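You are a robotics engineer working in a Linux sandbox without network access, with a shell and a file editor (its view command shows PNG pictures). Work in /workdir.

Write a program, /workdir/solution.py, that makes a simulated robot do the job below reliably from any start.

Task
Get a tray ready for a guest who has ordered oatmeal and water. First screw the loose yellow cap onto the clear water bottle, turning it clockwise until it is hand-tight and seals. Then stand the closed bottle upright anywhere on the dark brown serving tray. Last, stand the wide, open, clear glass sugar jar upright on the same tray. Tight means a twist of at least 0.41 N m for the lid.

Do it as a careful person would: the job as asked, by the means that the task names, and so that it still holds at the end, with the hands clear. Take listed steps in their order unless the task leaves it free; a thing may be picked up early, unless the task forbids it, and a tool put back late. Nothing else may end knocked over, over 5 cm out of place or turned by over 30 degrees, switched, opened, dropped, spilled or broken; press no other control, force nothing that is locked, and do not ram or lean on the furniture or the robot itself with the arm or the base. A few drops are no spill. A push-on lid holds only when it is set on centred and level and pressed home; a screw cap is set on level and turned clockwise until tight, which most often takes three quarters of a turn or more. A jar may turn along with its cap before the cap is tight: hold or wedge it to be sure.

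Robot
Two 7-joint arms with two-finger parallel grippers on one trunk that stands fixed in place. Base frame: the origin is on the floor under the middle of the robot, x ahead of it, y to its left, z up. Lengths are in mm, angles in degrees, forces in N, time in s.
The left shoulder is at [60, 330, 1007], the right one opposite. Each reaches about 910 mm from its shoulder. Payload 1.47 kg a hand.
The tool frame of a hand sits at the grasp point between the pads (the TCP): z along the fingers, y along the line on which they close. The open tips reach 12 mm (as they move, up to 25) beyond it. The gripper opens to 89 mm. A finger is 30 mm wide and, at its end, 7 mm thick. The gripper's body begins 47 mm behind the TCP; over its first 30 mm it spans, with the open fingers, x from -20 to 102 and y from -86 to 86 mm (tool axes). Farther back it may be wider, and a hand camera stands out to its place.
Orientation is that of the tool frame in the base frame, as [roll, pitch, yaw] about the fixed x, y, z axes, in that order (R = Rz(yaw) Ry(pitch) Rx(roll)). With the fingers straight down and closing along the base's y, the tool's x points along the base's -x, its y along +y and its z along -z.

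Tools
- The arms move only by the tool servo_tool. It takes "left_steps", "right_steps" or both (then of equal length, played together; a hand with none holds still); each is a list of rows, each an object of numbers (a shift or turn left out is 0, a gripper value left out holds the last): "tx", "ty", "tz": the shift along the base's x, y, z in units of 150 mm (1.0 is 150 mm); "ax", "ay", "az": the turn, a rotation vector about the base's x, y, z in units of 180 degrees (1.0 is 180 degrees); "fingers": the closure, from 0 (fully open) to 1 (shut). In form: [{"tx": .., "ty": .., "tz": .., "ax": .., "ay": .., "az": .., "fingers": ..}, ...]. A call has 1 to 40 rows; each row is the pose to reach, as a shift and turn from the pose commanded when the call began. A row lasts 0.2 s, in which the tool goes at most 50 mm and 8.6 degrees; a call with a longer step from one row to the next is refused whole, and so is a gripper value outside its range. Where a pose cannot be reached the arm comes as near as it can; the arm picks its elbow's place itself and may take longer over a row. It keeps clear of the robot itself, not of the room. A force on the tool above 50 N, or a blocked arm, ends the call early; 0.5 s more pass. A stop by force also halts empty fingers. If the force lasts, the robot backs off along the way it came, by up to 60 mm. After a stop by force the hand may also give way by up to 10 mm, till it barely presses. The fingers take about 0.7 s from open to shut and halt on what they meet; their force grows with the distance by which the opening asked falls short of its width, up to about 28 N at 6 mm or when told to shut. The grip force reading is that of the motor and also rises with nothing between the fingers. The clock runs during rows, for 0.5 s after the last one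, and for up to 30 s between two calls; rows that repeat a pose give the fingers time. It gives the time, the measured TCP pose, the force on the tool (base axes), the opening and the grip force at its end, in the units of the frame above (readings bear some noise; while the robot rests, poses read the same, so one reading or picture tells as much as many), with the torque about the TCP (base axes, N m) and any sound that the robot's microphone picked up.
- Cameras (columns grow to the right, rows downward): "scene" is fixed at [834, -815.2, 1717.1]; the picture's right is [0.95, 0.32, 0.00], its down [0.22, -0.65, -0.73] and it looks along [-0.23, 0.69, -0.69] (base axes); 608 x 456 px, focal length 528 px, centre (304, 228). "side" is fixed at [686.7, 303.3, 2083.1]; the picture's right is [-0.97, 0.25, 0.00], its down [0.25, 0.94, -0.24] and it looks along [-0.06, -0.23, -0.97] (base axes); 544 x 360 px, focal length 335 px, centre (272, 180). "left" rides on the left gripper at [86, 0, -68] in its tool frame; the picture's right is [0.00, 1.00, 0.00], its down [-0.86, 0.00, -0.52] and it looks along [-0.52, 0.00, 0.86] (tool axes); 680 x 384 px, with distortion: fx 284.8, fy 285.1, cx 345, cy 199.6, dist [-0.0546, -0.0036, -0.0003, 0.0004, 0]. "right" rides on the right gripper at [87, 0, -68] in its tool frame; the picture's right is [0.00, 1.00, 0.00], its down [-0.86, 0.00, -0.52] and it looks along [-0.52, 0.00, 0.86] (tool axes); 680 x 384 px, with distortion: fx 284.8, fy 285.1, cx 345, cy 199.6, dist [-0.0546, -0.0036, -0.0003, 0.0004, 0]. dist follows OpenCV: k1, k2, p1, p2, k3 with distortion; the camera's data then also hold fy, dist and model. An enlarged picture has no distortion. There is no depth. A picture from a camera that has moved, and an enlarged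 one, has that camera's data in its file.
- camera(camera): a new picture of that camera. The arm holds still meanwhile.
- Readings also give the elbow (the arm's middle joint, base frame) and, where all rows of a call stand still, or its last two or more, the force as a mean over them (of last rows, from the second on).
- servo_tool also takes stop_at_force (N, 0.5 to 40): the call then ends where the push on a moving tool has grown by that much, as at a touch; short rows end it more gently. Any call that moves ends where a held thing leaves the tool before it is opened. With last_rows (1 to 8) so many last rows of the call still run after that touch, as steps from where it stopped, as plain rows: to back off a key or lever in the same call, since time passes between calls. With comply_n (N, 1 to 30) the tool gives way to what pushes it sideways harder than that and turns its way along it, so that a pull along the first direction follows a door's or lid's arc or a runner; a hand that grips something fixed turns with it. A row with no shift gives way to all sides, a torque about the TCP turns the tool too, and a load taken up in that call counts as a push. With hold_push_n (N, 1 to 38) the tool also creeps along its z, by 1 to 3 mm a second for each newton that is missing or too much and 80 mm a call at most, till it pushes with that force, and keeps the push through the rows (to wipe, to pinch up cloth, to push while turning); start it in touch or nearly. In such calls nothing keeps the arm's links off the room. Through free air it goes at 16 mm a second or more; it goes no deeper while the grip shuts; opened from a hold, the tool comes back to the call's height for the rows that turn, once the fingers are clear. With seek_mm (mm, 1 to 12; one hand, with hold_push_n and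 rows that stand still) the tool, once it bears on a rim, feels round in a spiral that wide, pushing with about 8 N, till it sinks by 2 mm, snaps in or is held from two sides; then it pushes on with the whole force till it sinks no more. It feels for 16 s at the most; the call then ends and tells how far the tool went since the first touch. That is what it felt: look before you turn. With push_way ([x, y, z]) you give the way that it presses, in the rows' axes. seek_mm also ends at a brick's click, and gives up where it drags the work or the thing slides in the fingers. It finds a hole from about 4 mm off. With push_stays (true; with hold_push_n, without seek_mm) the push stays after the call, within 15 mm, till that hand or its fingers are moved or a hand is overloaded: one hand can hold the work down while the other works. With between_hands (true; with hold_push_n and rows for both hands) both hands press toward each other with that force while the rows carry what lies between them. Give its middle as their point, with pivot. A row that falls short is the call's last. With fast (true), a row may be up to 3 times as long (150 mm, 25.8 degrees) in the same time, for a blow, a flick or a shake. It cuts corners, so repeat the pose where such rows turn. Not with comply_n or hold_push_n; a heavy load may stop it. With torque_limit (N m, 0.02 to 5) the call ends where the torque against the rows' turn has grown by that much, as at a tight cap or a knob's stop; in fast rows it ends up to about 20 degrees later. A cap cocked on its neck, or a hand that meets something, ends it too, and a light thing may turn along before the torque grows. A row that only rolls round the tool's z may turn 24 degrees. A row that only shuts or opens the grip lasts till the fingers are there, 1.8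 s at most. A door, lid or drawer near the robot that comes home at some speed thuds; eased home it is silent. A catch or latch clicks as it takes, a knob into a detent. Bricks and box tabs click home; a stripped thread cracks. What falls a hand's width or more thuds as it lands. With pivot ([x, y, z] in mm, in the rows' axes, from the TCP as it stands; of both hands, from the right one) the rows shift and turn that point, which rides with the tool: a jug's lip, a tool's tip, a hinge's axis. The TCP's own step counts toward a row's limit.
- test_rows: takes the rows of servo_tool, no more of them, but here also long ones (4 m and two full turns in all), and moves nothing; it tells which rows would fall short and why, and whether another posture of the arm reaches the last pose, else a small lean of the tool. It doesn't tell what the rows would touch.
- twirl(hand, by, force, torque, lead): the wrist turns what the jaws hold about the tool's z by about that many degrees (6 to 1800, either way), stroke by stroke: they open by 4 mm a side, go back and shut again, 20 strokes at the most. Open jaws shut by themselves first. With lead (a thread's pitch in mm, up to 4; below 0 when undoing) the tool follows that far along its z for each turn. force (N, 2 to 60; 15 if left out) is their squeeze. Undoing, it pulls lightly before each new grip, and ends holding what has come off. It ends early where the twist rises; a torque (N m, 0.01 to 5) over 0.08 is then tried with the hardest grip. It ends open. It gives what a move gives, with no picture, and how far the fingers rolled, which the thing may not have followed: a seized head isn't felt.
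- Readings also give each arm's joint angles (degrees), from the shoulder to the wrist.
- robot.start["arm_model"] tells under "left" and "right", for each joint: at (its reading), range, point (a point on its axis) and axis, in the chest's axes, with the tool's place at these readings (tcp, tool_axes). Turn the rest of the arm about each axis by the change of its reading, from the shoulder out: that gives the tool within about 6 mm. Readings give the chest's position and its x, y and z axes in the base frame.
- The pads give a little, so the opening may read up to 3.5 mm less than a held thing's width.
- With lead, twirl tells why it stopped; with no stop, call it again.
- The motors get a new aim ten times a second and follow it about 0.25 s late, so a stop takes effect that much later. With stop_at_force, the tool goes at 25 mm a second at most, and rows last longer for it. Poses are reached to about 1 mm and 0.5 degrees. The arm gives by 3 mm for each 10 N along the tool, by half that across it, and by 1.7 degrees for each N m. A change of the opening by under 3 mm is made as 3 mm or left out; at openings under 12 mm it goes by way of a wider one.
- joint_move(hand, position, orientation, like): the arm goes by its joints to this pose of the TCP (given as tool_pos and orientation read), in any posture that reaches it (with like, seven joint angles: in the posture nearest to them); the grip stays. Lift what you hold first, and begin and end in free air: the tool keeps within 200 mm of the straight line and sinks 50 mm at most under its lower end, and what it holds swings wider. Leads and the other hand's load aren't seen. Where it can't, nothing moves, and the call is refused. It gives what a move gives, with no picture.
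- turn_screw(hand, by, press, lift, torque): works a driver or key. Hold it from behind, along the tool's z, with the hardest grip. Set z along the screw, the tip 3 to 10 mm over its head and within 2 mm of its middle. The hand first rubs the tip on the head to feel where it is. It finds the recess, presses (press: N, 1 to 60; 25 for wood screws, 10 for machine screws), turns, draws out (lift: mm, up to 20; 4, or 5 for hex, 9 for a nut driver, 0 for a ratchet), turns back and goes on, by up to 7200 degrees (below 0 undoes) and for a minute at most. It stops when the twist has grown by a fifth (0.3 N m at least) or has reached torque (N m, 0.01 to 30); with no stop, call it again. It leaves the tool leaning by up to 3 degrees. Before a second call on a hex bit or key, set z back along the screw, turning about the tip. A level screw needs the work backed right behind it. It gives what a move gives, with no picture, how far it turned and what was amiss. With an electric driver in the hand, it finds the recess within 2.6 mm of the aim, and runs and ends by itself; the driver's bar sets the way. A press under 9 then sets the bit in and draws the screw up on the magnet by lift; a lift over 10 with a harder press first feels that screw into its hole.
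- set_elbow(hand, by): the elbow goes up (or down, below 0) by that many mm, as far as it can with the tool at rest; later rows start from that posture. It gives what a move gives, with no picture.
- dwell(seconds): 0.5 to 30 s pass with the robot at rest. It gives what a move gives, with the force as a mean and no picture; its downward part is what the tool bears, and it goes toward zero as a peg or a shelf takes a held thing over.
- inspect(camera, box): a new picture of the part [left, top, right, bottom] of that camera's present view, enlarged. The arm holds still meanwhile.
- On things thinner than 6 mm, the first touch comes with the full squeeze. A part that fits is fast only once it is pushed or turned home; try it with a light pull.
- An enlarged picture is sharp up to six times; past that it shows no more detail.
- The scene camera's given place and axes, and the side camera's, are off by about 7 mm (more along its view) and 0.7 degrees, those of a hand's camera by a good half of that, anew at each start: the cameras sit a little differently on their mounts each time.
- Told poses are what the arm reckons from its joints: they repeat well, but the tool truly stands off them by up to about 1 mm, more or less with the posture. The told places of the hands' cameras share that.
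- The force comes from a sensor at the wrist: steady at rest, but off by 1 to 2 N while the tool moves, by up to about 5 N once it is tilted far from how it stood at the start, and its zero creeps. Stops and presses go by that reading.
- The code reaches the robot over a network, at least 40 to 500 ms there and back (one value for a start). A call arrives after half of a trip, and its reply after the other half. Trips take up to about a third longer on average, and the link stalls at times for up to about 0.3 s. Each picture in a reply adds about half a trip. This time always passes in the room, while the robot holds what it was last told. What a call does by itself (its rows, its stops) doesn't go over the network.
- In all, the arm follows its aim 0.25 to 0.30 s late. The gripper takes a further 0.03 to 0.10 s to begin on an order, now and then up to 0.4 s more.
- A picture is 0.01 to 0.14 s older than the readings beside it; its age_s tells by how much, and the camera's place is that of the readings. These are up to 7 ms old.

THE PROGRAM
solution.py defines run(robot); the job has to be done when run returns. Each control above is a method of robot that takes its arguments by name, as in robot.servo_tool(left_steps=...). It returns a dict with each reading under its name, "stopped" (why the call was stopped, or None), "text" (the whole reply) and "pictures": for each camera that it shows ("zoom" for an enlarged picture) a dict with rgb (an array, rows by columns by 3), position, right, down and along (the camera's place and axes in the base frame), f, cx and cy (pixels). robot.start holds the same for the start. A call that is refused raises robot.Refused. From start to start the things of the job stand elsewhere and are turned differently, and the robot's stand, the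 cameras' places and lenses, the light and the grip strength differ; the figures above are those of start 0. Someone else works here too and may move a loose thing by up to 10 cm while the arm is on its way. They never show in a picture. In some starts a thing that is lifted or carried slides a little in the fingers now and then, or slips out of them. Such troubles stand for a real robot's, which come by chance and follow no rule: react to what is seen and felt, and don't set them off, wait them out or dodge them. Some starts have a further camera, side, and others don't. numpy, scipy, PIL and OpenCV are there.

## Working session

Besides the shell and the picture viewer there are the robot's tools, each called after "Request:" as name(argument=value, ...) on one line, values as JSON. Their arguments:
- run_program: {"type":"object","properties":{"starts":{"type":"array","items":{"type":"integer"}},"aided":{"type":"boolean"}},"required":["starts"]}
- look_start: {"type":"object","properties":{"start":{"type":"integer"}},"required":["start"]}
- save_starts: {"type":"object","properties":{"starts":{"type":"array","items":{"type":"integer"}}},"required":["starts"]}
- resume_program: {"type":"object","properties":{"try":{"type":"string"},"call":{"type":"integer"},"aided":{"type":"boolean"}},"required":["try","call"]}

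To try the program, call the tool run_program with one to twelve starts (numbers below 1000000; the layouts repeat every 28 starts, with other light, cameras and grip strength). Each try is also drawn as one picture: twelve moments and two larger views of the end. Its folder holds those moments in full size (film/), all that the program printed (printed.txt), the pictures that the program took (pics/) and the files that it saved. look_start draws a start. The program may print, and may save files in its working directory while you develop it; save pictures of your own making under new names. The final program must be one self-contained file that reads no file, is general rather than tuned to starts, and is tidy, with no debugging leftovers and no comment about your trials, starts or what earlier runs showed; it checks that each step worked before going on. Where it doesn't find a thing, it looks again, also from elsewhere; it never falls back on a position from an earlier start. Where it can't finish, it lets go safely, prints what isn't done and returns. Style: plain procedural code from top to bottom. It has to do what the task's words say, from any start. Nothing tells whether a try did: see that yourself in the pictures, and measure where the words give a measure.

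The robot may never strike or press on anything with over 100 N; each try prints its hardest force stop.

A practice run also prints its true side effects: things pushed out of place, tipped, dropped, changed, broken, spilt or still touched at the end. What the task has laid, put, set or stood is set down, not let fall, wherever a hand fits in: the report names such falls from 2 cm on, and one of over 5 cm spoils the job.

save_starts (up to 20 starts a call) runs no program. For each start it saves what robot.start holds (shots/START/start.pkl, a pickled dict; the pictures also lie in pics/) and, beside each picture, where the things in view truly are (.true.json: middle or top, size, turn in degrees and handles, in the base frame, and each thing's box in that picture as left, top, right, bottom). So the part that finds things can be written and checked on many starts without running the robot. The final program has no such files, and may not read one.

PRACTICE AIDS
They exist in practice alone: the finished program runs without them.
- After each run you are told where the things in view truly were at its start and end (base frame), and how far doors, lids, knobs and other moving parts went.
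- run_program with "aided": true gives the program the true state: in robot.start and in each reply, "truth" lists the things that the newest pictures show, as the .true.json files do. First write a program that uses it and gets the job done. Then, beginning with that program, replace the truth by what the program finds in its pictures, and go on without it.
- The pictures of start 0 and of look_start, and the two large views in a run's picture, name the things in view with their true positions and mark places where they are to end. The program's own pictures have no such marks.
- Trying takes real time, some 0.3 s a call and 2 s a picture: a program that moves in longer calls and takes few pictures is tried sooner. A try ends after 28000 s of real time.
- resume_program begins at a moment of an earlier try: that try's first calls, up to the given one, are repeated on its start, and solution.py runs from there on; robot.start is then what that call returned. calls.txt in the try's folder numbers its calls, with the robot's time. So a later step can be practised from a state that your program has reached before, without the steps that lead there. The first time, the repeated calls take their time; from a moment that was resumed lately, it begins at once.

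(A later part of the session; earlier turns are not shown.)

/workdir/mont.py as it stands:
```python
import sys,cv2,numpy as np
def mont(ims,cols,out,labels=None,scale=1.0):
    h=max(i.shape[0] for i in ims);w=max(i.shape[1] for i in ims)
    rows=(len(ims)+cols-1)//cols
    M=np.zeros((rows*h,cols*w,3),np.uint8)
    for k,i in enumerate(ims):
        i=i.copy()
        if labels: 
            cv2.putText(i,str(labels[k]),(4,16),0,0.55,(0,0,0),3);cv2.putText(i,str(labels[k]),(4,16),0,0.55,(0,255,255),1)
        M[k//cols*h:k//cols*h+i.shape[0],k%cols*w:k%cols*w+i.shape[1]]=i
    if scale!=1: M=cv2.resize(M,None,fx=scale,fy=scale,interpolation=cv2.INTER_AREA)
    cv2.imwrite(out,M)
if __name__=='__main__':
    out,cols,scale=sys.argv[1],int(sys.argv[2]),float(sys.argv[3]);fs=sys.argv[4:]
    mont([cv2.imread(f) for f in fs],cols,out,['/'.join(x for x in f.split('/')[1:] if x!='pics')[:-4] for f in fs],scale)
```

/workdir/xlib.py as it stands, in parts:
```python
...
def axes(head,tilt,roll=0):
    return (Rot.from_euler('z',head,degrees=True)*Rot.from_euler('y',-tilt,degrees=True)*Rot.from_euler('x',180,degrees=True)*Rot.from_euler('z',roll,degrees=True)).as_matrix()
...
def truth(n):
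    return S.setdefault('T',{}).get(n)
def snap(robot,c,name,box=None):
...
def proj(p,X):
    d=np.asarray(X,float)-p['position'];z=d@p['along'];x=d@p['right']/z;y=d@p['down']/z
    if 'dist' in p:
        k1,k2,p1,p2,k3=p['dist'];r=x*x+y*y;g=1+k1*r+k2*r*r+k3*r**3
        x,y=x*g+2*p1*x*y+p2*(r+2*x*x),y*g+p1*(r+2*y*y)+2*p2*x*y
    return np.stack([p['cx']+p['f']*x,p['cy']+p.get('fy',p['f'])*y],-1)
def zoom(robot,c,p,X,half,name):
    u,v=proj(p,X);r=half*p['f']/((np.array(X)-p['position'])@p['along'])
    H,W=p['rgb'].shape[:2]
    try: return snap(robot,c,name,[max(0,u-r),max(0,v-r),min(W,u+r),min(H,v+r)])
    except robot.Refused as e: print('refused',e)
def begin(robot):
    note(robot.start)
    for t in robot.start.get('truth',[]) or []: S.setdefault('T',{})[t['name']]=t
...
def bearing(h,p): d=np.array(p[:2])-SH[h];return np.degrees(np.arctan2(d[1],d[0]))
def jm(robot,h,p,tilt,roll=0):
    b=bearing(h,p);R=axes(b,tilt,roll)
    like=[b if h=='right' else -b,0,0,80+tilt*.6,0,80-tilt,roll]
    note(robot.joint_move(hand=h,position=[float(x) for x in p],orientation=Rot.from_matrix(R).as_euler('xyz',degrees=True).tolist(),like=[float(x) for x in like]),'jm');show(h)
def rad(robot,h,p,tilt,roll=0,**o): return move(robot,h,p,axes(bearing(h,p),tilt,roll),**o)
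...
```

View /workdir/v/a.png

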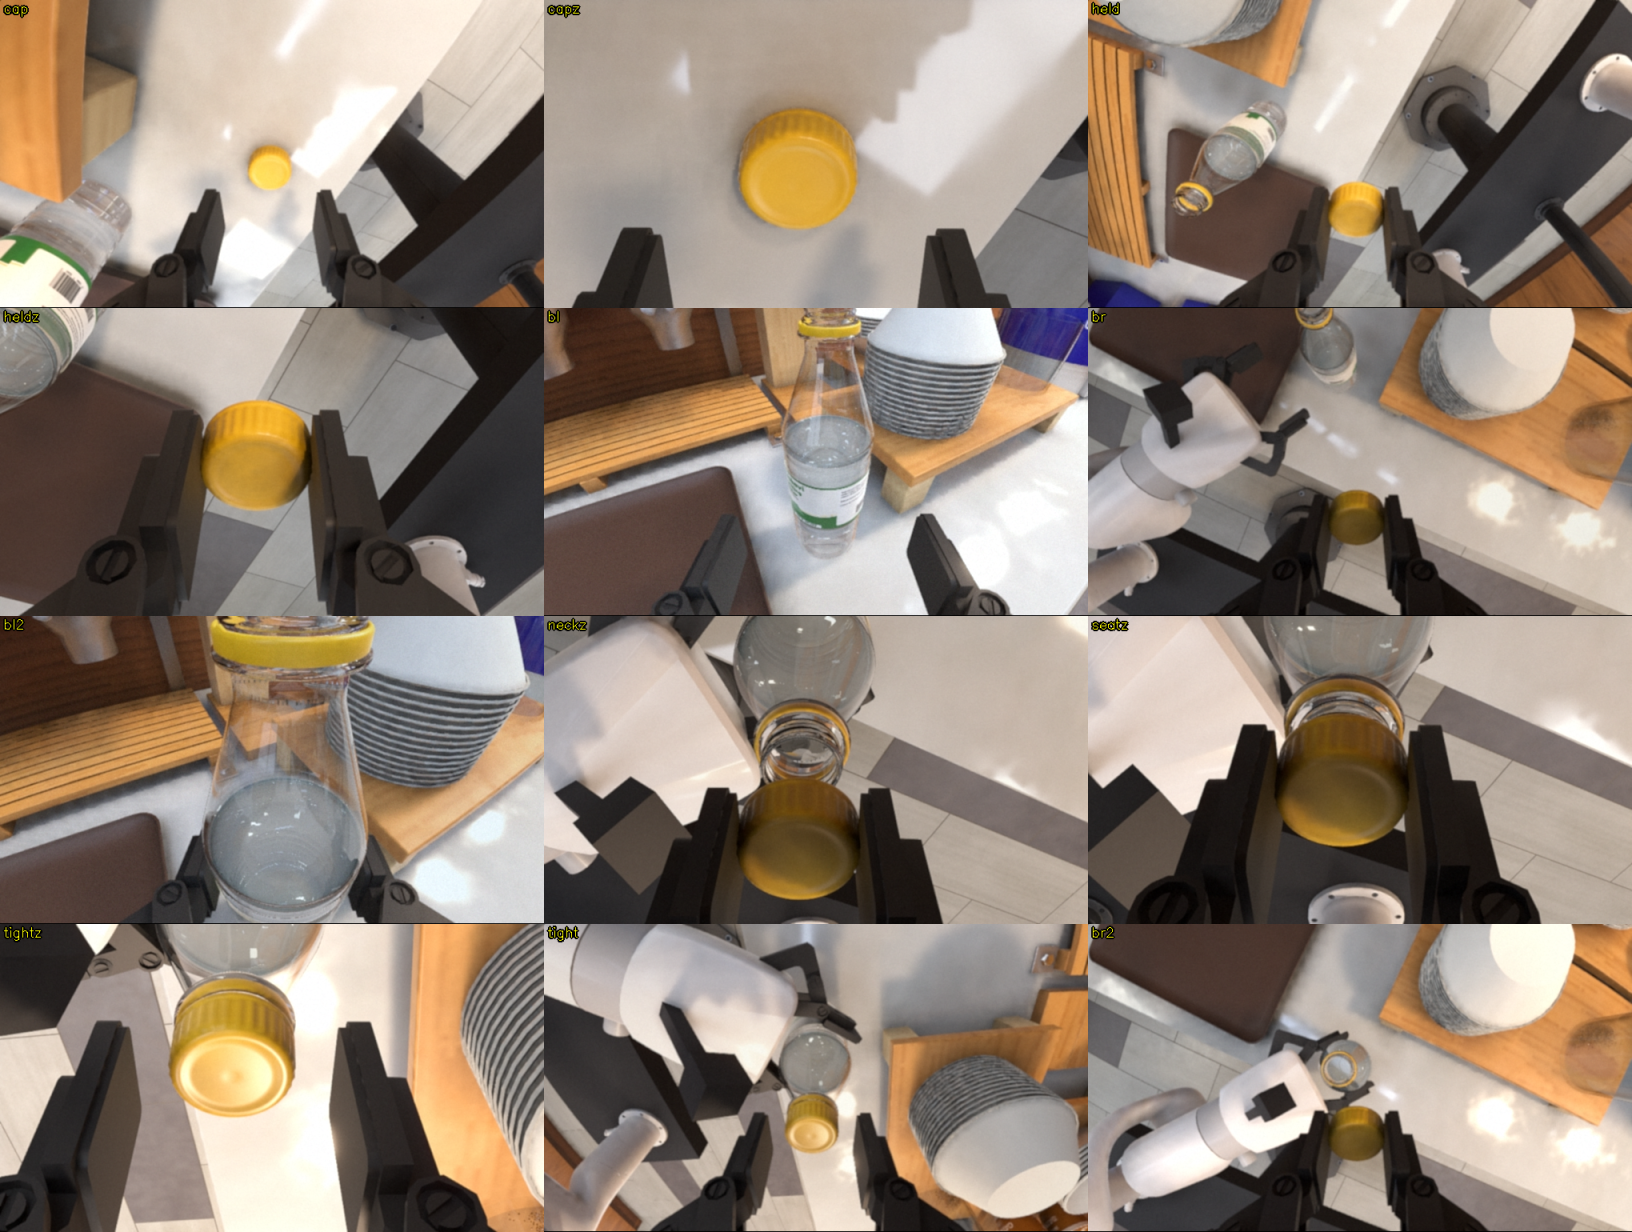

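```bash
cd /workdir; (cd runs/009_start0; python3 ../../mont.py ../../v/a.png 3 0.7 ./t{c,right1,right2,right3,right6,right8}.png)
cat > t_edge.py <<'E'
from xlib import *
import json,glob
from mont import mont
def rays(p,uv):
    K=np.array([[p['f'],0,p['cx']],[0,p.get('fy',p['f']),p['cy']],[0,0,1]])
    xy=cv2.undistortPoints(np.array(uv,float).reshape(-1,1,2),K,np.array(p.get('dist',np.zeros(5)))).reshape(-1,2)
    return p['along']+xy[:,:1]*p['right']+xy[:,1:]*p['down']
def plan(p,xs,ys,z):
    X,Y=np.meshgrid(xs,ys,indexing='ij');uv=proj(p,np.dstack([X,Y,np.full(X.shape,z)])).astype(np.float32)
    return cv2.remap(p['rgb'],uv,None,cv2.INTER_LINEAR).astype(np.float32)
for s in range(40):
    d=pickle.load(open(f'shots/{s}/start.pkl','rb'))
    T={t['name']:t for f in glob.glob(f'shots/{s}/pics/*.true.json') for t in json.load(open(f))['things']}
    z0=T['water bottle']['foot_top_z'][0];o=[]
    for h in ('left','right'):
        p=d['pictures'][h];xs=np.arange(360,720,2.);ys=np.arange(-250,251,10.)+p['position'][1]
        v=np.log(plan(p,xs,ys,z0-30)+10);w=v[...,0]-v[...,2]
        from scipy import ndimage as N
        k=np.r_[np.ones(8),-np.ones(8)]/8
        e=xs[N.correlate1d(w,k,axis=0).argmax(0)]
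        from scipy.stats import siegelslopes
        a,b=siegelslopes(e,ys);o+=[round(np.degrees(a),1),round(b),round(np.mean(abs(e-a*ys-b)<5),2)]
        g=cv2.cvtColor(p['rgb'],cv2.COLOR_RGB2GRAY)
    J=T['brown sugar jar']['centre'];C=T.get('lid',{'centre':[np.nan]*2})['centre'];B=T['water bottle']['centre'];R=T['serving tray']['centre']
    print(s,*o,'|',*[np.round(q[0]-a*q[1]-b) for q in (C,J,B,R)],end='\n' if s%2 else '   ;   ')
E
python3 t_edge.py
```

```text
0 0.8 486 1.0 1.3 488 0.96 | 71.0 258.0 190.0 198.0   ;   1 1.1 488 0.94 1.6 490 0.96 | nan 294.0 60.0 170.0
2 -2.3 515 0.88 -2.5 504 0.96 | 84.0 253.0 199.0 155.0   ;   3 6.9 481 1.0 6.4 481 0.94 | 74.0 240.0 200.0 180.0
4 4.1 524 1.0 4.3 516 0.94 | nan 218.0 221.0 198.0   ;   5 -2.1 519 0.94 -1.3 514 0.94 | 75.0 303.0 174.0 192.0
6 -0.0 460 0.8 0.2 457 0.94 | 70.0 258.0 59.0 161.0   ;   7 -1.0 505 0.67 0.4 512 0.96 | nan 276.0 42.0 116.0
8 4.4 500 0.67 5.5 506 0.94 | 73.0 260.0 113.0 167.0   ;   9 -7.0 476 0.82 -6.9 480 0.94 | 70.0 233.0 248.0 169.0
10 1.5 480 0.94 1.9 474 0.94 | 74.0 255.0 223.0 161.0   ;   11 2.0 490 0.94 2.3 487 0.94 | 71.0 265.0 233.0 184.0
12 2.7 462 0.92 2.3 462 0.94 | 70.0 229.0 80.0 173.0   ;   13 -5.4 522 0.96 -4.7 526 0.94 | 67.0 217.0 108.0 168.0
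14 -3.3 512 1.0 -3.3 508 0.96 | nan 285.0 252.0 189.0   ;   15 -4.5 481 0.82 -3.5 479 0.96 | nan 255.0 204.0 180.0
16 1.9 459 0.92 2.1 463 0.94 | 66.0 239.0 115.0 180.0   ;   17 -1.3 515 0.8 -1.1 506 0.96 | nan 270.0 57.0 197.0
18 -0.5 458 0.94 -0.7 457 0.96 | nan 212.0 159.0 198.0   ;   19 -5.7 463 1.0 -5.2 468 0.94 | 71.0 231.0 267.0 167.0
20 2.9 505 0.92 2.8 504 1.0 | nan 222.0 87.0 169.0   ;   21 -2.5 505 1.0 -3.1 510 0.94 | 66.0 274.0 91.0 191.0
22 2.5 476 1.0 2.6 488 0.94 | 64.0 234.0 150.0 164.0   ;   23 -3.1 447 0.98 -3.1 452 0.94 | nan 288.0 149.0 125.0
24 -6.9 477 0.73 -6.4 480 0.94 | 72.0 222.0 191.0 173.0   ;   25 -3.4 569 0.96 -3.8 569 0.94 | nan 292.0 73.0 173.0
26 4.7 482 0.75 5.2 485 0.96 | 69.0 295.0 50.0 186.0   ;   27 -6.2 502 0.88 -6.0 507 0.94 | 74.0 274.0 87.0 179.0
28 0.8 487 0.98 0.9 487 0.94 | 71.0 256.0 191.0 201.0   ;   29 0.8 491 0.98 0.9 489 0.94 | nan 290.0 59.0 175.0
30 -2.7 514 0.96 -2.2 523 0.94 | 65.0 236.0 180.0 134.0   ;   31 6.4 487 1.0 6.4 482 0.94 | nan 239.0 199.0 179.0
32 4.4 523 1.0 4.9 519 0.96 | nan 220.0 218.0 191.0   ;   33 -1.8 516 0.98 -1.9 518 0.96 | 69.0 295.0 169.0 191.0
34 -0.0 466 0.84 0.4 454 0.94 | nan 262.0 63.0 163.0   ;   35 -1.9 509 0.69 0.2 516 0.94 | nan 271.0 38.0 113.0
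36 5.2 511 0.59 5.7 515 0.96 | 65.0 253.0 104.0 156.0   ;   37 -7.2 476 0.82 -7.0 481 0.96 | 69.0 231.0 247.0 169.0
38 1.6 478 1.0 1.4 486 0.94 | 62.0 239.0 211.0 153.0   ;   39 1.6 484 0.9 2.4 483 0.94 | 74.0 269.0 237.0 187.0
```

View /workdir/v/a.png

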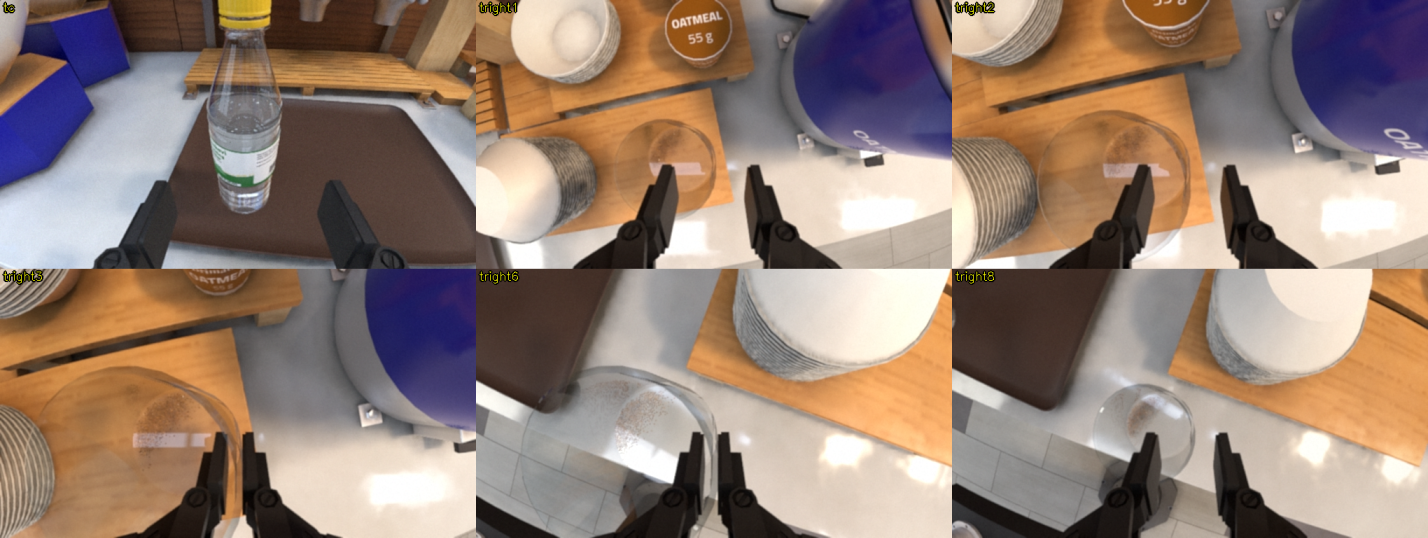

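```bash
cd /workdir; cat > x1.py <<'E'
from scipy import ndimage as N
from scipy.stats import siegelslopes
def plan(p,xs,ys,z):
    X,Y=np.meshgrid(xs,ys,indexing='ij');uv=proj(p,np.dstack([X,Y,np.full(X.shape,z)])).astype(np.float32)
    return cv2.remap(p['rgb'],uv,None,cv2.INTER_LINEAR).astype(np.float32)
def run(robot):
    begin(robot);E=[];Y=[]
    for h in ('left','right'):
        p=robot.start['pictures'][h];xs=np.arange(360,720,2.);ys=np.arange(-250,251,10.)+p['position'][1]
        v=np.log(plan(p,xs,ys,835)+10);w=v[...,0]-v[...,2]
        E+=list(xs[N.correlate1d(w,np.r_[np.ones(8),-np.ones(8)],axis=0).argmax(0)]);Y+=list(ys)
    a,b=siegelslopes(E,Y)
    jm(robot,'right',[b+70-a*130,-130,1250],35)
    jm(robot,'left',[b+70+a*330,330,1250],35)
    snap(robot,'left','sl');snap(robot,'right','sr')
    snap(robot,'right','srz',[140,20,540,250])
    snap(robot,'left','fl',[205,200,495,364]);snap(robot,'right','fr',[205,200,495,364])
    rad(robot,'right',[b+130-a*330,-330,1210],38)
    snap(robot,'right','j')
    snap(robot,'right','jz',[170,20,530,225])
    J=np.array(truth('brown sugar jar')['centre'])
    R=axes(bearing('right',J),38)
    rad(robot,'right',J+[0,0,260]-R@[87,0,-68],38)
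    p=snap(robot,'right','k');zoom(robot,'right',p,J,110,'kz')
E
cat xlib.py x1.py > solution.py
```

```text
(no output)
```

Request:
run_program(starts=[1,3,4,6,8,12,13,14,19,25,26,27], aided=true)

```text
start 1: the program ran to its end; ended at 14 s after 13 calls; force stops 0; side effects: none; picture: runs/010_start1/film.png
truly, at the start (base frame, mm): water bottle middle [545.0, -179.0, 965.0], turned -102.0 degrees; serving tray middle [668.0, 264.0, 868.0], turned -91.0 degrees; brown sugar jar middle [773.0, -391.0, 984.0], turned -105.0 degrees
truly, at the end (base frame, mm): water bottle middle [545.0, -179.0, 965.0], turned -102.0 degrees; serving tray middle [668.0, 264.0, 868.0], turned -91.0 degrees; brown sugar jar middle [773.0, -391.0, 984.0], turned -105.0 degrees; foam bowl middle [755.0, -198.0, 1035.0], turned -6.0 degrees; foam bowl middle [754.0, -198.0, 1028.0], turned -6.0 degrees; foam bowl middle [754.0, -198.0, 1022.0], turned -6.0 degrees; foam bowl middle [754.0, -198.0, 1015.0], turned -6.0 degrees; foam bowl middle [754.0, -198.0, 1009.0], turned -6.0 degrees; foam bowl middle [754.0, -198.0, 1002.0], turned -6.0 degrees; foam bowl middle [754.0, -198.0, 996.0], turned -6.0 degrees; foam bowl middle [754.0, -198.0, 990.0], turned -6.0 degrees; foam bowl middle [754.0, -198.0, 983.0], turned -6.0 degrees; bowl riser middle [753.0, -298.0, 894.0], turned -91.0 degrees; foam bowl middle [754.0, -198.0, 977.0], turned -6.0 degrees; foam bowl middle [754.0, -198.0, 970.0], turned -6.0 degrees; foam bowl middle [754.0, -198.0, 964.0], turned -6.0 degrees
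-- jm t 3.5 
    right [552.8, -129.7, 1250.6] [179.9, -35.1, 22.1] F [0.0, -1.1, 0.0] M [0.14, -0.01, 0.1] w 88.8 0.1 q [20.8, -11.6, 1.1, 97.2, 0.3, 59.3, -0.2]
-- jm t 7.2 
    left [562.9, 330.2, 1249.9] [179.9, -35.2, 0.2] F [-0.2, 0.6, 0.1] M [-0.05, -0.02, -0.05] w 88.8 0.0 q [2.4, -17.2, -1.9, 102.5, -1.0, 59.5, 0.8]

start 3: the program ran to its end; ended at 14 s after 13 calls; force stops 0; side effects: none; picture: runs/010_start3/film.png
truly, at the start (base frame, mm): water bottle middle [674.0, -61.0, 981.0], turned -164.0 degrees; serving tray middle [692.0, 275.0, 883.0], turned 82.0 degrees; brown sugar jar middle [665.0, -495.0, 999.0], turned 12.0 degrees; lid middle [536.0, -165.0, 881.0], turned 173.0 degrees; foam bowl middle [719.0, -268.0, 1050.0], turned -12.0 degrees; foam bowl middle [719.0, -268.0, 1044.0], turned -12.0 degrees; foam bowl middle [719.0, -268.0, 1037.0], turned -12.0 degrees; foam bowl middle [719.0, -268.0, 1031.0], turned -12.0 degrees; foam bowl middle [719.0, -268.0, 1024.0], turned -12.0 degrees; foam bowl middle [719.0, -268.0, 1018.0], turned -12.0 degrees; foam bowl middle [719.0, -268.0, 1011.0], turned -12.0 degrees
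truly, at the end (base frame, mm): water bottle middle [674.0, -61.0, 981.0], turned -164.0 degrees; serving tray middle [692.0, 275.0, 883.0], turned 82.0 degrees; brown sugar jar middle [665.0, -495.0, 999.0], turned 12.0 degrees; foam bowl middle [719.0, -268.0, 1050.0], turned -12.0 degrees; foam bowl middle [719.0, -268.0, 1044.0], turned -12.0 degrees; foam bowl middle [719.0, -268.0, 1037.0], turned -12.0 degrees; foam bowl middle [719.0, -268.0, 1031.0], turned -12.0 degrees; bowl riser middle [707.0, -367.0, 909.0], turned -97.0 degrees; foam bowl middle [719.0, -268.0, 1024.0], turned -12.0 degrees; foam bowl middle [719.0, -268.0, 1018.0], turned -12.0 degrees; foam bowl middle [719.0, -268.0, 1011.0], turned -12.0 degrees; foam bowl middle [719.0, -268.0, 1005.0], turned -12.0 degrees; foam bowl middle [719.0, -268.0, 999.0], turned -12.0 degrees; foam bowl middle [719.0, -268.0, 992.0], turned -12.0 degrees; foam bowl middle [719.0, -268.0, 986.0], turned -12.0 degrees; oatmeal cup middle [848.0, -585.0, 979.0], turned -98.0 degrees
-- jm t 3.6 
    right [540.8, -129.6, 1249.7] [179.8, -35.1, 22.7] F [0.0, -0.2, 0.1] M [0.02, 0.02, 0.02] w 88.9 0.1 q [22.1, -13.7, 0.5, 99.3, 0.0, 59.4, 0.0]
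-- jm t 7.2 
    left [595.8, 330.2, 1249.7] [179.7, -35.0, 0.4] F [-0.2, 0.3, 0.7] M [-0.02, 0.03, -0.03] w 88.9 0.1 q [1.3, -10.8, -1.1, 96.4, -0.3, 59.4, 0.5]

start 4: the program ran to its end; ended at 13 s after 13 calls; force stops 0; side effects: none; picture: runs/010_start4/film.png
truly, at the start (base frame, mm): water bottle middle [731.0, -69.0, 974.0], turned -126.0 degrees; serving tray middle [741.0, 361.0, 876.0], turned -79.0 degrees; brown sugar jar middle [697.0, -487.0, 992.0], turned -179.0 degrees
truly, at the end (base frame, mm): water bottle middle [731.0, -69.0, 974.0], turned -126.0 degrees; serving tray middle [741.0, 361.0, 876.0], turned -79.0 degrees; brown sugar jar middle [697.0, -487.0, 992.0], turned -179.0 degrees; foam bowl middle [769.0, -241.0, 1043.0], turned -10.0 degrees; bowl riser middle [761.0, -340.0, 902.0], turned -95.0 degrees; foam bowl middle [769.0, -241.0, 1037.0], turned -10.0 degrees; foam bowl middle [769.0, -241.0, 1030.0], turned -10.0 degrees; foam bowl middle [769.0, -241.0, 1024.0], turned -10.0 degrees; foam bowl middle [769.0, -241.0, 1017.0], turned -10.0 degrees; foam bowl middle [769.0, -241.0, 1011.0], turned -10.0 degrees; foam bowl middle [769.0, -241.0, 1005.0], turned -10.0 degrees; foam bowl middle [769.0, -241.0, 998.0], turned -10.0 degrees; foam bowl middle [769.0, -241.0, 992.0], turned -10.0 degrees; foam bowl middle [769.0, -241.0, 985.0], turned -10.0 degrees; oatmeal cup middle [910.0, -553.0, 972.0], turned -96.0 degrees; foam bowl middle [769.0, -241.0, 979.0], turned -10.0 degrees
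-- jm t 3.5 
    right [580.7, -130.2, 1249.9] [179.8, -35.1, 21.1] F [-0.4, 0.9, -0.5] M [-0.12, -0.03, -0.13] w 88.7 0.1 q [19.0, -6.6, 1.8, 92.1, 0.2, 59.5, -0.2]
-- jm t 7.1 
    left [618.0, 330.3, 1250.1] [-179.9, -35.0, -0.2] F [-0.7, 0.3, -0.3] M [-0.03, -0.11, -0.04] w 88.7 0.1 q [3.1, -6.5, -2.9, 92.0, -0.4, 59.5, 0.0]

start 6: the program ran to its end; ended at 12 s after 13 calls; force stops 0; side effects: none; picture: runs/010_start6/film.png
truly, at the start (base frame, mm): water bottle middle [516.0, -160.0, 979.0], turned -62.0 degrees; serving tray middle [620.0, 419.0, 881.0], turned -109.0 degrees; brown sugar jar middle [714.0, -356.0, 997.0], turned 62.0 degrees; lid middle [527.0, -83.0, 879.0], turned 180.0 degrees; foam bowl middle [722.0, -165.0, 1048.0], turned -6.0 degrees; foam bowl middle [722.0, -165.0, 1042.0], turned -6.0 degrees; foam bowl middle [722.0, -165.0, 1035.0], turned -6.0 degrees; foam bowl middle [722.0, -165.0, 1029.0], turned -6.0 degrees; foam bowl middle [722.0, -165.0, 1022.0], turned -6.0 degrees; foam bowl middle [722.0, -165.0, 1016.0], turned -6.0 degrees; foam bowl middle [722.0, -165.0, 1009.0], turned -6.0 degrees; foam bowl middle [722.0, -165.0, 1003.0], turned -6.0 degrees; foam bowl middle [722.0, -165.0, 997.0], turned -6.0 degrees; foam bowl middle [722.0, -165.0, 990.0], turned -6.0 degrees; foam bowl middle [722.0, -165.0, 984.0], turned -6.0 degrees
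truly, at the end (base frame, mm): water bottle middle [516.0, -160.0, 979.0], turned -62.0 degrees; serving tray middle [620.0, 419.0, 881.0], turned -109.0 degrees; brown sugar jar middle [714.0, -356.0, 997.0], turned 62.0 degrees; foam bowl middle [722.0, -165.0, 1048.0], turned -6.0 degrees; foam bowl middle [722.0, -165.0, 1042.0], turned -6.0 degrees; foam bowl middle [722.0, -165.0, 1035.0], turned -6.0 degrees; foam bowl middle [722.0, -165.0, 1029.0], turned -6.0 degrees; foam bowl middle [722.0, -165.0, 1022.0], turned -6.0 degrees; foam bowl middle [722.0, -165.0, 1016.0], turned -6.0 degrees; foam bowl middle [722.0, -165.0, 1009.0], turned -6.0 degrees; foam bowl middle [722.0, -165.0, 1003.0], turned -6.0 degrees; bowl riser middle [721.0, -265.0, 907.0], turned -90.0 degrees; foam bowl middle [722.0, -165.0, 997.0], turned -6.0 degrees; foam bowl middle [722.0, -165.0, 990.0], turned -6.0 degrees; foam bowl middle [722.0, -165.0, 984.0], turned -6.0 degrees; foam bowl middle [722.0, -165.0, 977.0], turned -6.0 degrees
-- jm t 3.5 
    right [530.5, -130.1, 1250.3] [-179.7, -35.0, 22.8] F [-0.2, -0.3, -0.3] M [0.05, -0.05, 0.02] w 88.8 0.1 q [22.8, -15.4, 0.1, 100.7, 0.3, 59.8, -0.1]
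-- jm t 7.0 
    left [535.6, 330.2, 1250.4] [-180.0, -34.7, 0.2] F [0.0, 1.1, -1.2] M [-0.14, -0.1, -0.09] w 88.8 0.1 q [0.4, -21.9, -0.3, 106.1, -0.3, 61.1, 0.3]

start 8: the program ran to its end; ended at 14 s after 13 calls; force stops 0; side effects: none; picture: runs/010_start8/film.png
truly, at the start (base frame, mm): water bottle middle [611.0, -79.0, 963.0], turned -172.0 degrees; serving tray middle [698.0, 269.0, 866.0], turned -10.0 degrees; brown sugar jar middle [724.0, -437.0, 982.0], turned -162.0 degrees; lid middle [565.0, -144.0, 863.0], turned 174.0 degrees
truly, at the end (base frame, mm): water bottle middle [611.0, -79.0, 963.0], turned -172.0 degrees; serving tray middle [698.0, 269.0, 866.0], turned -10.0 degrees; brown sugar jar middle [724.0, -437.0, 982.0], turned -162.0 degrees; foam bowl middle [751.0, -243.0, 1032.0], turned -11.0 degrees; foam bowl middle [751.0, -243.0, 1026.0], turned -11.0 degrees; foam bowl middle [751.0, -243.0, 1020.0], turned -11.0 degrees; foam bowl middle [751.0, -243.0, 1013.0], turned -11.0 degrees; foam bowl middle [751.0, -243.0, 1007.0], turned -11.0 degrees; foam bowl middle [751.0, -243.0, 1000.0], turned -11.0 degrees; foam bowl middle [751.0, -243.0, 994.0], turned -11.0 degrees; foam bowl middle [751.0, -243.0, 987.0], turned -11.0 degrees; bowl riser middle [741.0, -342.0, 892.0], turned -96.0 degrees; foam bowl middle [751.0, -243.0, 981.0], turned -11.0 degrees; foam bowl middle [751.0, -243.0, 975.0], turned -11.0 degrees; foam bowl middle [751.0, -243.0, 968.0], turned -11.0 degrees; foam bowl middle [751.0, -243.0, 962.0], turned -11.0 degrees
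-- jm t 3.5 
    right [556.7, -130.4, 1249.7] [-179.8, -34.8, 21.9] F [0.8, 0.5, 0.5] M [-0.07, 0.14, 0.02] w 88.8 0.0 q [25.2, -10.8, -2.9, 96.3, -0.5, 59.7, 0.4]
-- jm t 7.7 
    left [592.9, 329.0, 1250.4] [-179.7, -35.1, -0.1] F [0.5, -0.2, -0.1] M [0.03, 0.06, 0.01] w 88.8 0.0 q [1.2, -11.4, -0.9, 96.9, -0.7, 59.4, 0.5]

start 12: the program ran to its end; ended at 13 s after 13 calls; force stops 0; side effects: none; picture: runs/010_start12/film.png
truly, at the start (base frame, mm): water bottle middle [533.0, -214.0, 979.0], turned 95.0 degrees; serving tray middle [644.0, 235.0, 881.0], turned -98.0 degrees; brown sugar jar middle [673.0, -445.0, 997.0], turned -64.0 degrees; lid middle [527.0, -119.0, 879.0], turned 178.0 degrees; foam bowl middle [719.0, -207.0, 1048.0], turned -8.0 degrees; foam bowl middle [719.0, -207.0, 1041.0], turned -8.0 degrees; foam bowl middle [719.0, -207.0, 1035.0], turned -8.0 degrees; foam bowl middle [719.0, -207.0, 1029.0], turned -8.0 degrees; foam bowl middle [719.0, -207.0, 1022.0], turned -8.0 degrees; foam bowl middle [719.0, -207.0, 1016.0], turned -8.0 degrees; foam bowl middle [719.0, -207.0, 1009.0], turned -8.0 degrees; foam bowl middle [719.0, -207.0, 1003.0], turned -8.0 degrees; foam bowl middle [719.0, -207.0, 996.0], turned -8.0 degrees; foam bowl middle [719.0, -207.0, 990.0], turned -8.0 degrees; foam bowl middle [719.0, -207.0, 984.0], turned -8.0 degrees; foam bowl middle [719.0, -207.0, 977.0], turned -8.0 degrees
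truly, at the end (base frame, mm): water bottle middle [533.0, -214.0, 979.0], turned 95.0 degrees; serving tray middle [644.0, 235.0, 881.0], turned -98.0 degrees; brown sugar jar middle [673.0, -445.0, 997.0], turned -64.0 degrees; foam bowl middle [719.0, -207.0, 1048.0], turned -8.0 degrees; foam bowl middle [719.0, -207.0, 1041.0], turned -8.0 degrees; foam bowl middle [719.0, -207.0, 1035.0], turned -8.0 degrees; bowl riser middle [715.0, -307.0, 907.0], turned -92.0 degrees; foam bowl middle [719.0, -207.0, 1029.0], turned -8.0 degrees; foam bowl middle [719.0, -207.0, 1022.0], turned -8.0 degrees; foam bowl middle [719.0, -207.0, 1016.0], turned -8.0 degrees; foam bowl middle [719.0, -207.0, 1009.0], turned -8.0 degrees; foam bowl middle [719.0, -207.0, 1003.0], turned -8.0 degrees; foam bowl middle [719.0, -207.0, 996.0], turned -8.0 degrees; foam bowl middle [719.0, -207.0, 990.0], turned -8.0 degrees; foam bowl middle [719.0, -207.0, 984.0], turned -8.0 degrees; oatmeal cup middle [873.0, -512.0, 977.0], turned -93.0 degrees
-- jm t 3.5 
    right [530.2, -130.4, 1250.2] [-179.9, -35.1, 23.1] F [0.2, -0.4, 0.1] M [0.04, 0.03, 0.04] w 88.9 0.1 q [22.6, -15.6, 0.2, 101.0, 0.4, 59.6, -0.4]
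-- jm t 7.2 
    left [549.9, 329.9, 1250.2] [-179.7, -34.8, 0.0] F [0.2, -0.6, -0.3] M [0.11, 0.01, 0.02] w 88.9 0.0 q [1.8, -19.3, -1.3, 104.1, -1.2, 60.4, 0.9]

start 13: the program ran to its end; ended at 13 s after 13 calls; force stops 0; side effects: none; picture: runs/010_start13/film.png
truly, at the start (base frame, mm): water bottle middle [626.0, 102.0, 979.0], turned -96.0 degrees; serving tray middle [657.0, 457.0, 882.0], turned 16.0 degrees; brown sugar jar middle [767.0, -291.0, 998.0], turned 96.0 degrees; lid middle [598.0, -65.0, 879.0], turned -175.0 degrees; foam bowl middle [799.0, -127.0, 1049.0], turned 0.0 degrees; foam bowl middle [799.0, -127.0, 1042.0], turned 0.0 degrees; foam bowl middle [799.0, -127.0, 1036.0], turned 0.0 degrees; foam bowl middle [799.0, -127.0, 1029.0], turned 0.0 degrees; foam bowl middle [799.0, -127.0, 1023.0], turned 0.0 degrees
truly, at the end (base frame, mm): water bottle middle [626.0, 102.0, 979.0], turned -96.0 degrees; serving tray middle [657.0, 457.0, 882.0], turned 16.0 degrees; brown sugar jar middle [767.0, -291.0, 998.0], turned 96.0 degrees; foam bowl middle [799.0, -127.0, 1049.0], turned 0.0 degrees; foam bowl middle [799.0, -127.0, 1042.0], turned 0.0 degrees; foam bowl middle [799.0, -127.0, 1036.0], turned 0.0 degrees; foam bowl middle [799.0, -127.0, 1029.0], turned 0.0 degrees; foam bowl middle [799.0, -127.0, 1023.0], turned 0.0 degrees; foam bowl middle [799.0, -127.0, 1016.0], turned 0.0 degrees; foam bowl middle [799.0, -127.0, 1010.0], turned 0.0 degrees; foam bowl middle [799.0, -127.0, 1004.0], turned 0.0 degrees; foam bowl middle [799.0, -127.0, 997.0], turned 0.0 degrees; foam bowl middle [799.0, -127.0, 991.0], turned 0.0 degrees; foam bowl middle [799.0, -127.0, 984.0], turned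 0.0 degrees; foam bowl middle [799.0, -127.0, 978.0], turned 0.0 degrees; bowl riser middle [808.0, -227.0, 908.0], turned -85.0 degrees
-- jm t 3.5 
    right [610.1, -129.6, 1250.2] [-179.7, -35.0, 19.7] F [0.0, 0.5, -1.3] M [-0.02, -0.1, -0.01] w 88.8 0.0 q [20.4, -1.0, -0.5, 85.9, 0.2, 60.1, 0.1]
-- jm t 7.2 
    left [565.9, 330.1, 1250.0] [-180.0, -35.1, 0.1] F [0.3, 0.4, 0.1] M [-0.05, 0.05, -0.04] w 88.8 0.0 q [0.6, -16.6, -0.5, 101.9, -0.2, 59.6, 0.2]

start 14: the program ran to its end; ended at 12 s after 13 calls; force stops 0; side effects: none; picture: runs/010_start14/film.png
truly, at the start (base frame, mm): water bottle middle [755.0, 96.0, 962.0], turned -82.0 degrees; serving tray middle [671.0, 460.0, 865.0], turned -69.0 degrees; brown sugar jar middle [812.0, -323.0, 981.0], turned 161.0 degrees
truly, at the end (base frame, mm): water bottle middle [755.0, 96.0, 962.0], turned -82.0 degrees; serving tray middle [671.0, 460.0, 865.0], turned -69.0 degrees; brown sugar jar middle [812.0, -323.0, 981.0], turned 161.0 degrees; foam bowl middle [788.0, -109.0, 1032.0], turned -2.0 degrees; foam bowl middle [788.0, -109.0, 1025.0], turned -2.0 degrees; foam bowl middle [788.0, -109.0, 1019.0], turned -2.0 degrees; foam bowl middle [788.0, -109.0, 1012.0], turned -2.0 degrees; foam bowl middle [788.0, -109.0, 1006.0], turned -2.0 degrees; foam bowl middle [788.0, -109.0, 999.0], turned -2.0 degrees; bowl riser middle [794.0, -209.0, 891.0], turned -86.0 degrees; foam bowl middle [788.0, -109.0, 993.0], turned -2.0 degrees; foam bowl middle [788.0, -109.0, 987.0], turned -2.0 degrees; foam bowl middle [788.0, -109.0, 980.0], turned -2.0 degrees; foam bowl middle [788.0, -109.0, 974.0], turned -2.0 degrees; oatmeal cup middle [972.0, -398.0, 961.0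], turned -87.0 degrees; foam bowl middle [788.0, -109.0, 967.0], turned -2.0 degrees
-- jm t 3.4 
    right [580.7, -130.1, 1250.1] [179.9, -35.3, 21.0] F [0.2, 0.1, -0.8] M [0.01, -0.05, 0.04] w 88.8 0.1 q [17.0, -6.7, 3.7, 92.3, 0.5, 59.2, -0.3]
-- jm t 6.9 
    left [558.0, 330.1, 1249.7] [179.9, -34.9, 0.3] F [0.4, 0.2, -1.0] M [-0.02, -0.07, 0.03] w 88.8 0.0 q [0.4, -17.9, -0.3, 102.9, -0.3, 60.1, 0.5]

start 19: the program ran to its end; ended at 13 s after 13 calls; force stops 0; side effects: none; picture: runs/010_start19/film.png
truly, at the start (base frame, mm): water bottle middle [721.0, 154.0, 961.0], turned -109.0 degrees; serving tray middle [590.0, 499.0, 864.0], turned 105.0 degrees; brown sugar jar middle [727.0, -308.0, 980.0], turned -73.0 degrees; lid middle [542.0, -26.0, 861.0], turned -175.0 degrees; foam bowl middle [744.0, -87.0, 1031.0], turned 0.0 degrees; foam bowl middle [744.0, -87.0, 1024.0], turned 0.0 degrees; foam bowl middle [744.0, -87.0, 1018.0], turned 0.0 degrees; foam bowl middle [744.0, -87.0, 1011.0], turned 0.0 degrees; foam bowl middle [744.0, -87.0, 1005.0], turned 0.0 degrees; foam bowl middle [744.0, -87.0, 999.0], turned 0.0 degrees; foam bowl middle [744.0, -87.0, 992.0], turned 0.0 degrees; foam bowl middle [744.0, -87.0, 986.0], turned 0.0 degrees; foam bowl middle [744.0, -87.0, 979.0], turned 0.0 degrees; foam bowl middle [744.0, -87.0, 973.0], turned 0.0 degrees; foam bowl middle [744.0, -87.0, 967.0], turned 0.0 degrees; foam bowl middle [744.0, -87.0, 960.0], turned 0.0 degrees
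truly, at the end (base frame, mm): water bottle middle [721.0, 154.0, 961.0], turned -109.0 degrees; serving tray middle [590.0, 499.0, 864.0], turned 105.0 degrees; brown sugar jar middle [727.0, -308.0, 980.0], turned -73.0 degrees; foam bowl middle [744.0, -87.0, 1031.0], turned 0.0 degrees; foam bowl middle [744.0, -87.0, 1024.0], turned 0.0 degrees; foam bowl middle [744.0, -87.0, 1018.0], turned 0.0 degrees; foam bowl middle [744.0, -87.0, 1011.0], turned 0.0 degrees; foam bowl middle [744.0, -87.0, 1005.0], turned 0.0 degrees; foam bowl middle [744.0, -87.0, 999.0], turned 0.0 degrees; bowl riser middle [753.0, -187.0, 890.0], turned -85.0 degrees; foam bowl middle [744.0, -87.0, 992.0], turned 0.0 degrees; foam bowl middle [744.0, -87.0, 986.0], turned 0.0 degrees; foam bowl middle [744.0, -87.0, 979.0], turned 0.0 degrees; foam bowl middle [744.0, -87.0, 973.0], turned 0.0 degrees; foam bowl middle [744.0, -87.0, 967.0], turned 0.0 degrees; foam bowl middle [744.0, -87.0, 960.0], turned 0.0 degrees
-- jm t 3.6 
    right [544.5, -129.8, 1249.7] [-179.8, -34.8, 22.3] F [0.0, -0.3, 0.0] M [0.04, 0.01, 0.02] w 88.8 0.0 q [20.7, -12.9, 1.4, 98.3, 0.6, 59.8, -0.3]
-- jm t 7.0 
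    left [495.4, 329.9, 1249.9] [179.9, -34.8, -0.1] F [-1.3, 0.2, 0.0] M [-0.03, -0.16, -0.03] w 88.8 0.0 q [0.6, -29.3, -0.4, 111.9, -0.2, 62.6, 0.1]

start 25: the program ran to its end; ended at 13 s after 13 calls; force stops 0; side effects: none; picture: runs/010_start25/film.png
truly, at the start (base frame, mm): water bottle middle [659.0, -258.0, 977.0], turned -42.0 degrees; serving tray middle [714.0, 423.0, 879.0], turned 101.0 degrees; brown sugar jar middle [889.0, -425.0, 995.0], turned -71.0 degrees
truly, at the end (base frame, mm): water bottle middle [659.0, -258.0, 977.0], turned -42.0 degrees; serving tray middle [714.0, 423.0, 879.0], turned 101.0 degrees; brown sugar jar middle [889.0, -425.0, 995.0], turned -71.0 degrees; foam bowl middle [852.0, -195.0, 1046.0], turned -2.0 degrees; foam bowl middle [852.0, -195.0, 1040.0], turned -2.0 degrees; foam bowl middle [852.0, -195.0, 1033.0], turned -2.0 degrees; foam bowl middle [852.0, -195.0, 1027.0], turned -2.0 degrees; foam bowl middle [852.0, -195.0, 1020.0], turned -2.0 degrees; foam bowl middle [852.0, -195.0, 1014.0], turned -2.0 degrees; foam bowl middle [852.0, -195.0, 1007.0], turned -2.0 degrees; bowl riser middle [858.0, -295.0, 905.0], turned -87.0 degrees; foam bowl middle [852.0, -195.0, 1001.0], turned -2.0 degrees; foam bowl middle [852.0, -195.0, 995.0], turned -2.0 degrees; foam bowl middle [852.0, -195.0, 988.0], turned -2.0 degrees; oatmeal cup middle [1036.0, -483.0, 975.0], turned -87.0 degrees; foam bowl middle [852.0, -195.0, 982.0], turned -2.0 degrees
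-- jm t 3.5 
    right [651.2, -129.8, 1250.0] [-179.8, -34.9, 18.8] F [-0.6, 0.3, -0.1] M [-0.04, -0.08, -0.05] w 88.8 0.1 q [20.5, 7.4, -2.1, 75.7, 0.7, 62.0, -0.5]
-- jm t 7.0 
    left [621.9, 330.4, 1249.8] [-180.0, -34.8, 0.0] F [0.7, -1.5, 1.0] M [0.19, 0.17, 0.13] w 88.8 0.1 q [8.8, -5.7, -8.1, 90.9, -1.2, 60.0, 0.7]

start 26: the program ran to its end; ended at 13 s after 13 calls; force stops 0; side effects: none; picture: runs/010_start26/film.png
truly, at the start (base frame, mm): water bottle middle [516.0, -210.0, 966.0], turned -159.0 degrees; serving tray middle [695.0, 261.0, 869.0], turned -35.0 degrees; brown sugar jar middle [738.0, -457.0, 985.0], turned -86.0 degrees; lid middle [542.0, -137.0, 866.0], turned 175.0 degrees
truly, at the end (base frame, mm): water bottle middle [516.0, -210.0, 966.0], turned -159.0 degrees; serving tray middle [695.0, 261.0, 869.0], turned -35.0 degrees; brown sugar jar middle [738.0, -457.0, 985.0], turned -86.0 degrees; foam bowl middle [729.0, -235.0, 1036.0], turned -11.0 degrees; foam bowl middle [729.0, -235.0, 1029.0], turned -11.0 degrees; foam bowl middle [729.0, -235.0, 1023.0], turned -11.0 degrees; foam bowl middle [729.0, -235.0, 1016.0], turned -11.0 degrees; oatmeal cup middle [867.0, -549.0, 965.0], turned -96.0 degrees; foam bowl middle [729.0, -235.0, 1010.0], turned -11.0 degrees; bowl riser middle [720.0, -335.0, 895.0], turned -95.0 degrees; foam bowl middle [729.0, -235.0, 1003.0], turned -11.0 degrees; foam bowl middle [729.0, -235.0, 997.0], turned -11.0 degrees; foam bowl middle [729.0, -235.0, 990.0], turned -11.0 degrees; foam bowl middle [729.0, -235.0, 984.0], turned -11.0 degrees; foam bowl middle [729.0, -235.0, 978.0], turned -11.0 degrees; foam bowl middle [729.0, -235.0, 971.0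], turned -11.0 degrees
-- jm t 3.5 
    right [539.8, -130.1, 1249.6] [179.8, -35.1, 22.7] F [0.0, 0.0, -0.2] M [0.02, -0.04, -0.02] w 88.8 0.2 q [19.4, -13.9, 2.7, 99.5, 0.9, 59.4, -0.7]
-- jm t 7.1 
    left [577.6, 329.7, 1249.8] [-179.9, -34.7, 0.0] F [0.2, -0.1, -0.5] M [0.01, -0.03, 0.01] w 88.8 0.0 q [1.9, -14.1, -1.5, 99.4, -0.8, 60.0, 0.6]

start 27: the program ran to its end; ended at 17 s after 13 calls; force stops 0; side effects: none; picture: runs/010_start27/film.png
truly, at the start (base frame, mm): water bottle middle [586.0, 77.0, 978.0], turned -57.0 degrees; serving tray middle [640.0, 438.0, 881.0], turned -166.0 degrees; brown sugar jar middle [807.0, -258.0, 997.0], turned 134.0 degrees; lid middle [581.0, -2.0, 878.0], turned -174.0 degrees; foam bowl middle [783.0, -62.0, 1048.0], turned 0.0 degrees; foam bowl middle [783.0, -62.0, 1041.0], turned 0.0 degrees
truly, at the end (base frame, mm): water bottle middle [586.0, 77.0, 978.0], turned -57.0 degrees; serving tray middle [640.0, 438.0, 881.0], turned -166.0 degrees; brown sugar jar middle [807.0, -258.0, 997.0], turned 134.0 degrees; foam bowl middle [783.0, -62.0, 1048.0], turned 0.0 degrees; foam bowl middle [783.0, -62.0, 1041.0], turned 0.0 degrees; foam bowl middle [783.0, -62.0, 1035.0], turned 0.0 degrees; foam bowl middle [783.0, -62.0, 1028.0], turned 0.0 degrees; foam bowl middle [783.0, -62.0, 1022.0], turned 0.0 degrees; foam bowl middle [783.0, -62.0, 1015.0], turned 0.0 degrees; foam bowl middle [783.0, -62.0, 1009.0], turned 0.0 degrees; foam bowl middle [783.0, -62.0, 1003.0], turned 0.0 degrees; bowl riser middle [793.0, -162.0, 907.0], turned -84.0 degrees; foam bowl middle [783.0, -62.0, 996.0], turned 0.0 degrees; foam bowl middle [783.0, -62.0, 990.0], turned 0.0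 degrees; foam bowl middle [783.0, -62.0, 983.0], turned 0.0 degrees; foam bowl middle [783.0, -62.0, 977.0], turned 0.0 degrees
-- jm t 3.7 
    right [593.0, -130.3, 1249.6] [-179.9, -35.0, 20.3] F [-0.4, -1.0, -0.9] M [0.15, -0.1, 0.06] w 88.8 0.0 q [19.7, -4.3, 0.9, 89.6, 0.0, 59.7, 0.2]
-- jm t 7.3 
    left [540.3, 329.9, 1249.8] [-179.9, -35.0, -0.1] F [0.1, -0.2, -0.2] M [0.02, 0.01, 0.03] w 88.8 0.0 q [0.5, -21.3, -0.3, 105.9, -0.3, 60.3, 0.2]
```

```bash
cd /workdir
python3 mont.py v/a.png 3 0.7 runs/010_start{4,12,19,25}/{sl,sr,jz}.png
```

```text
(no output)
```

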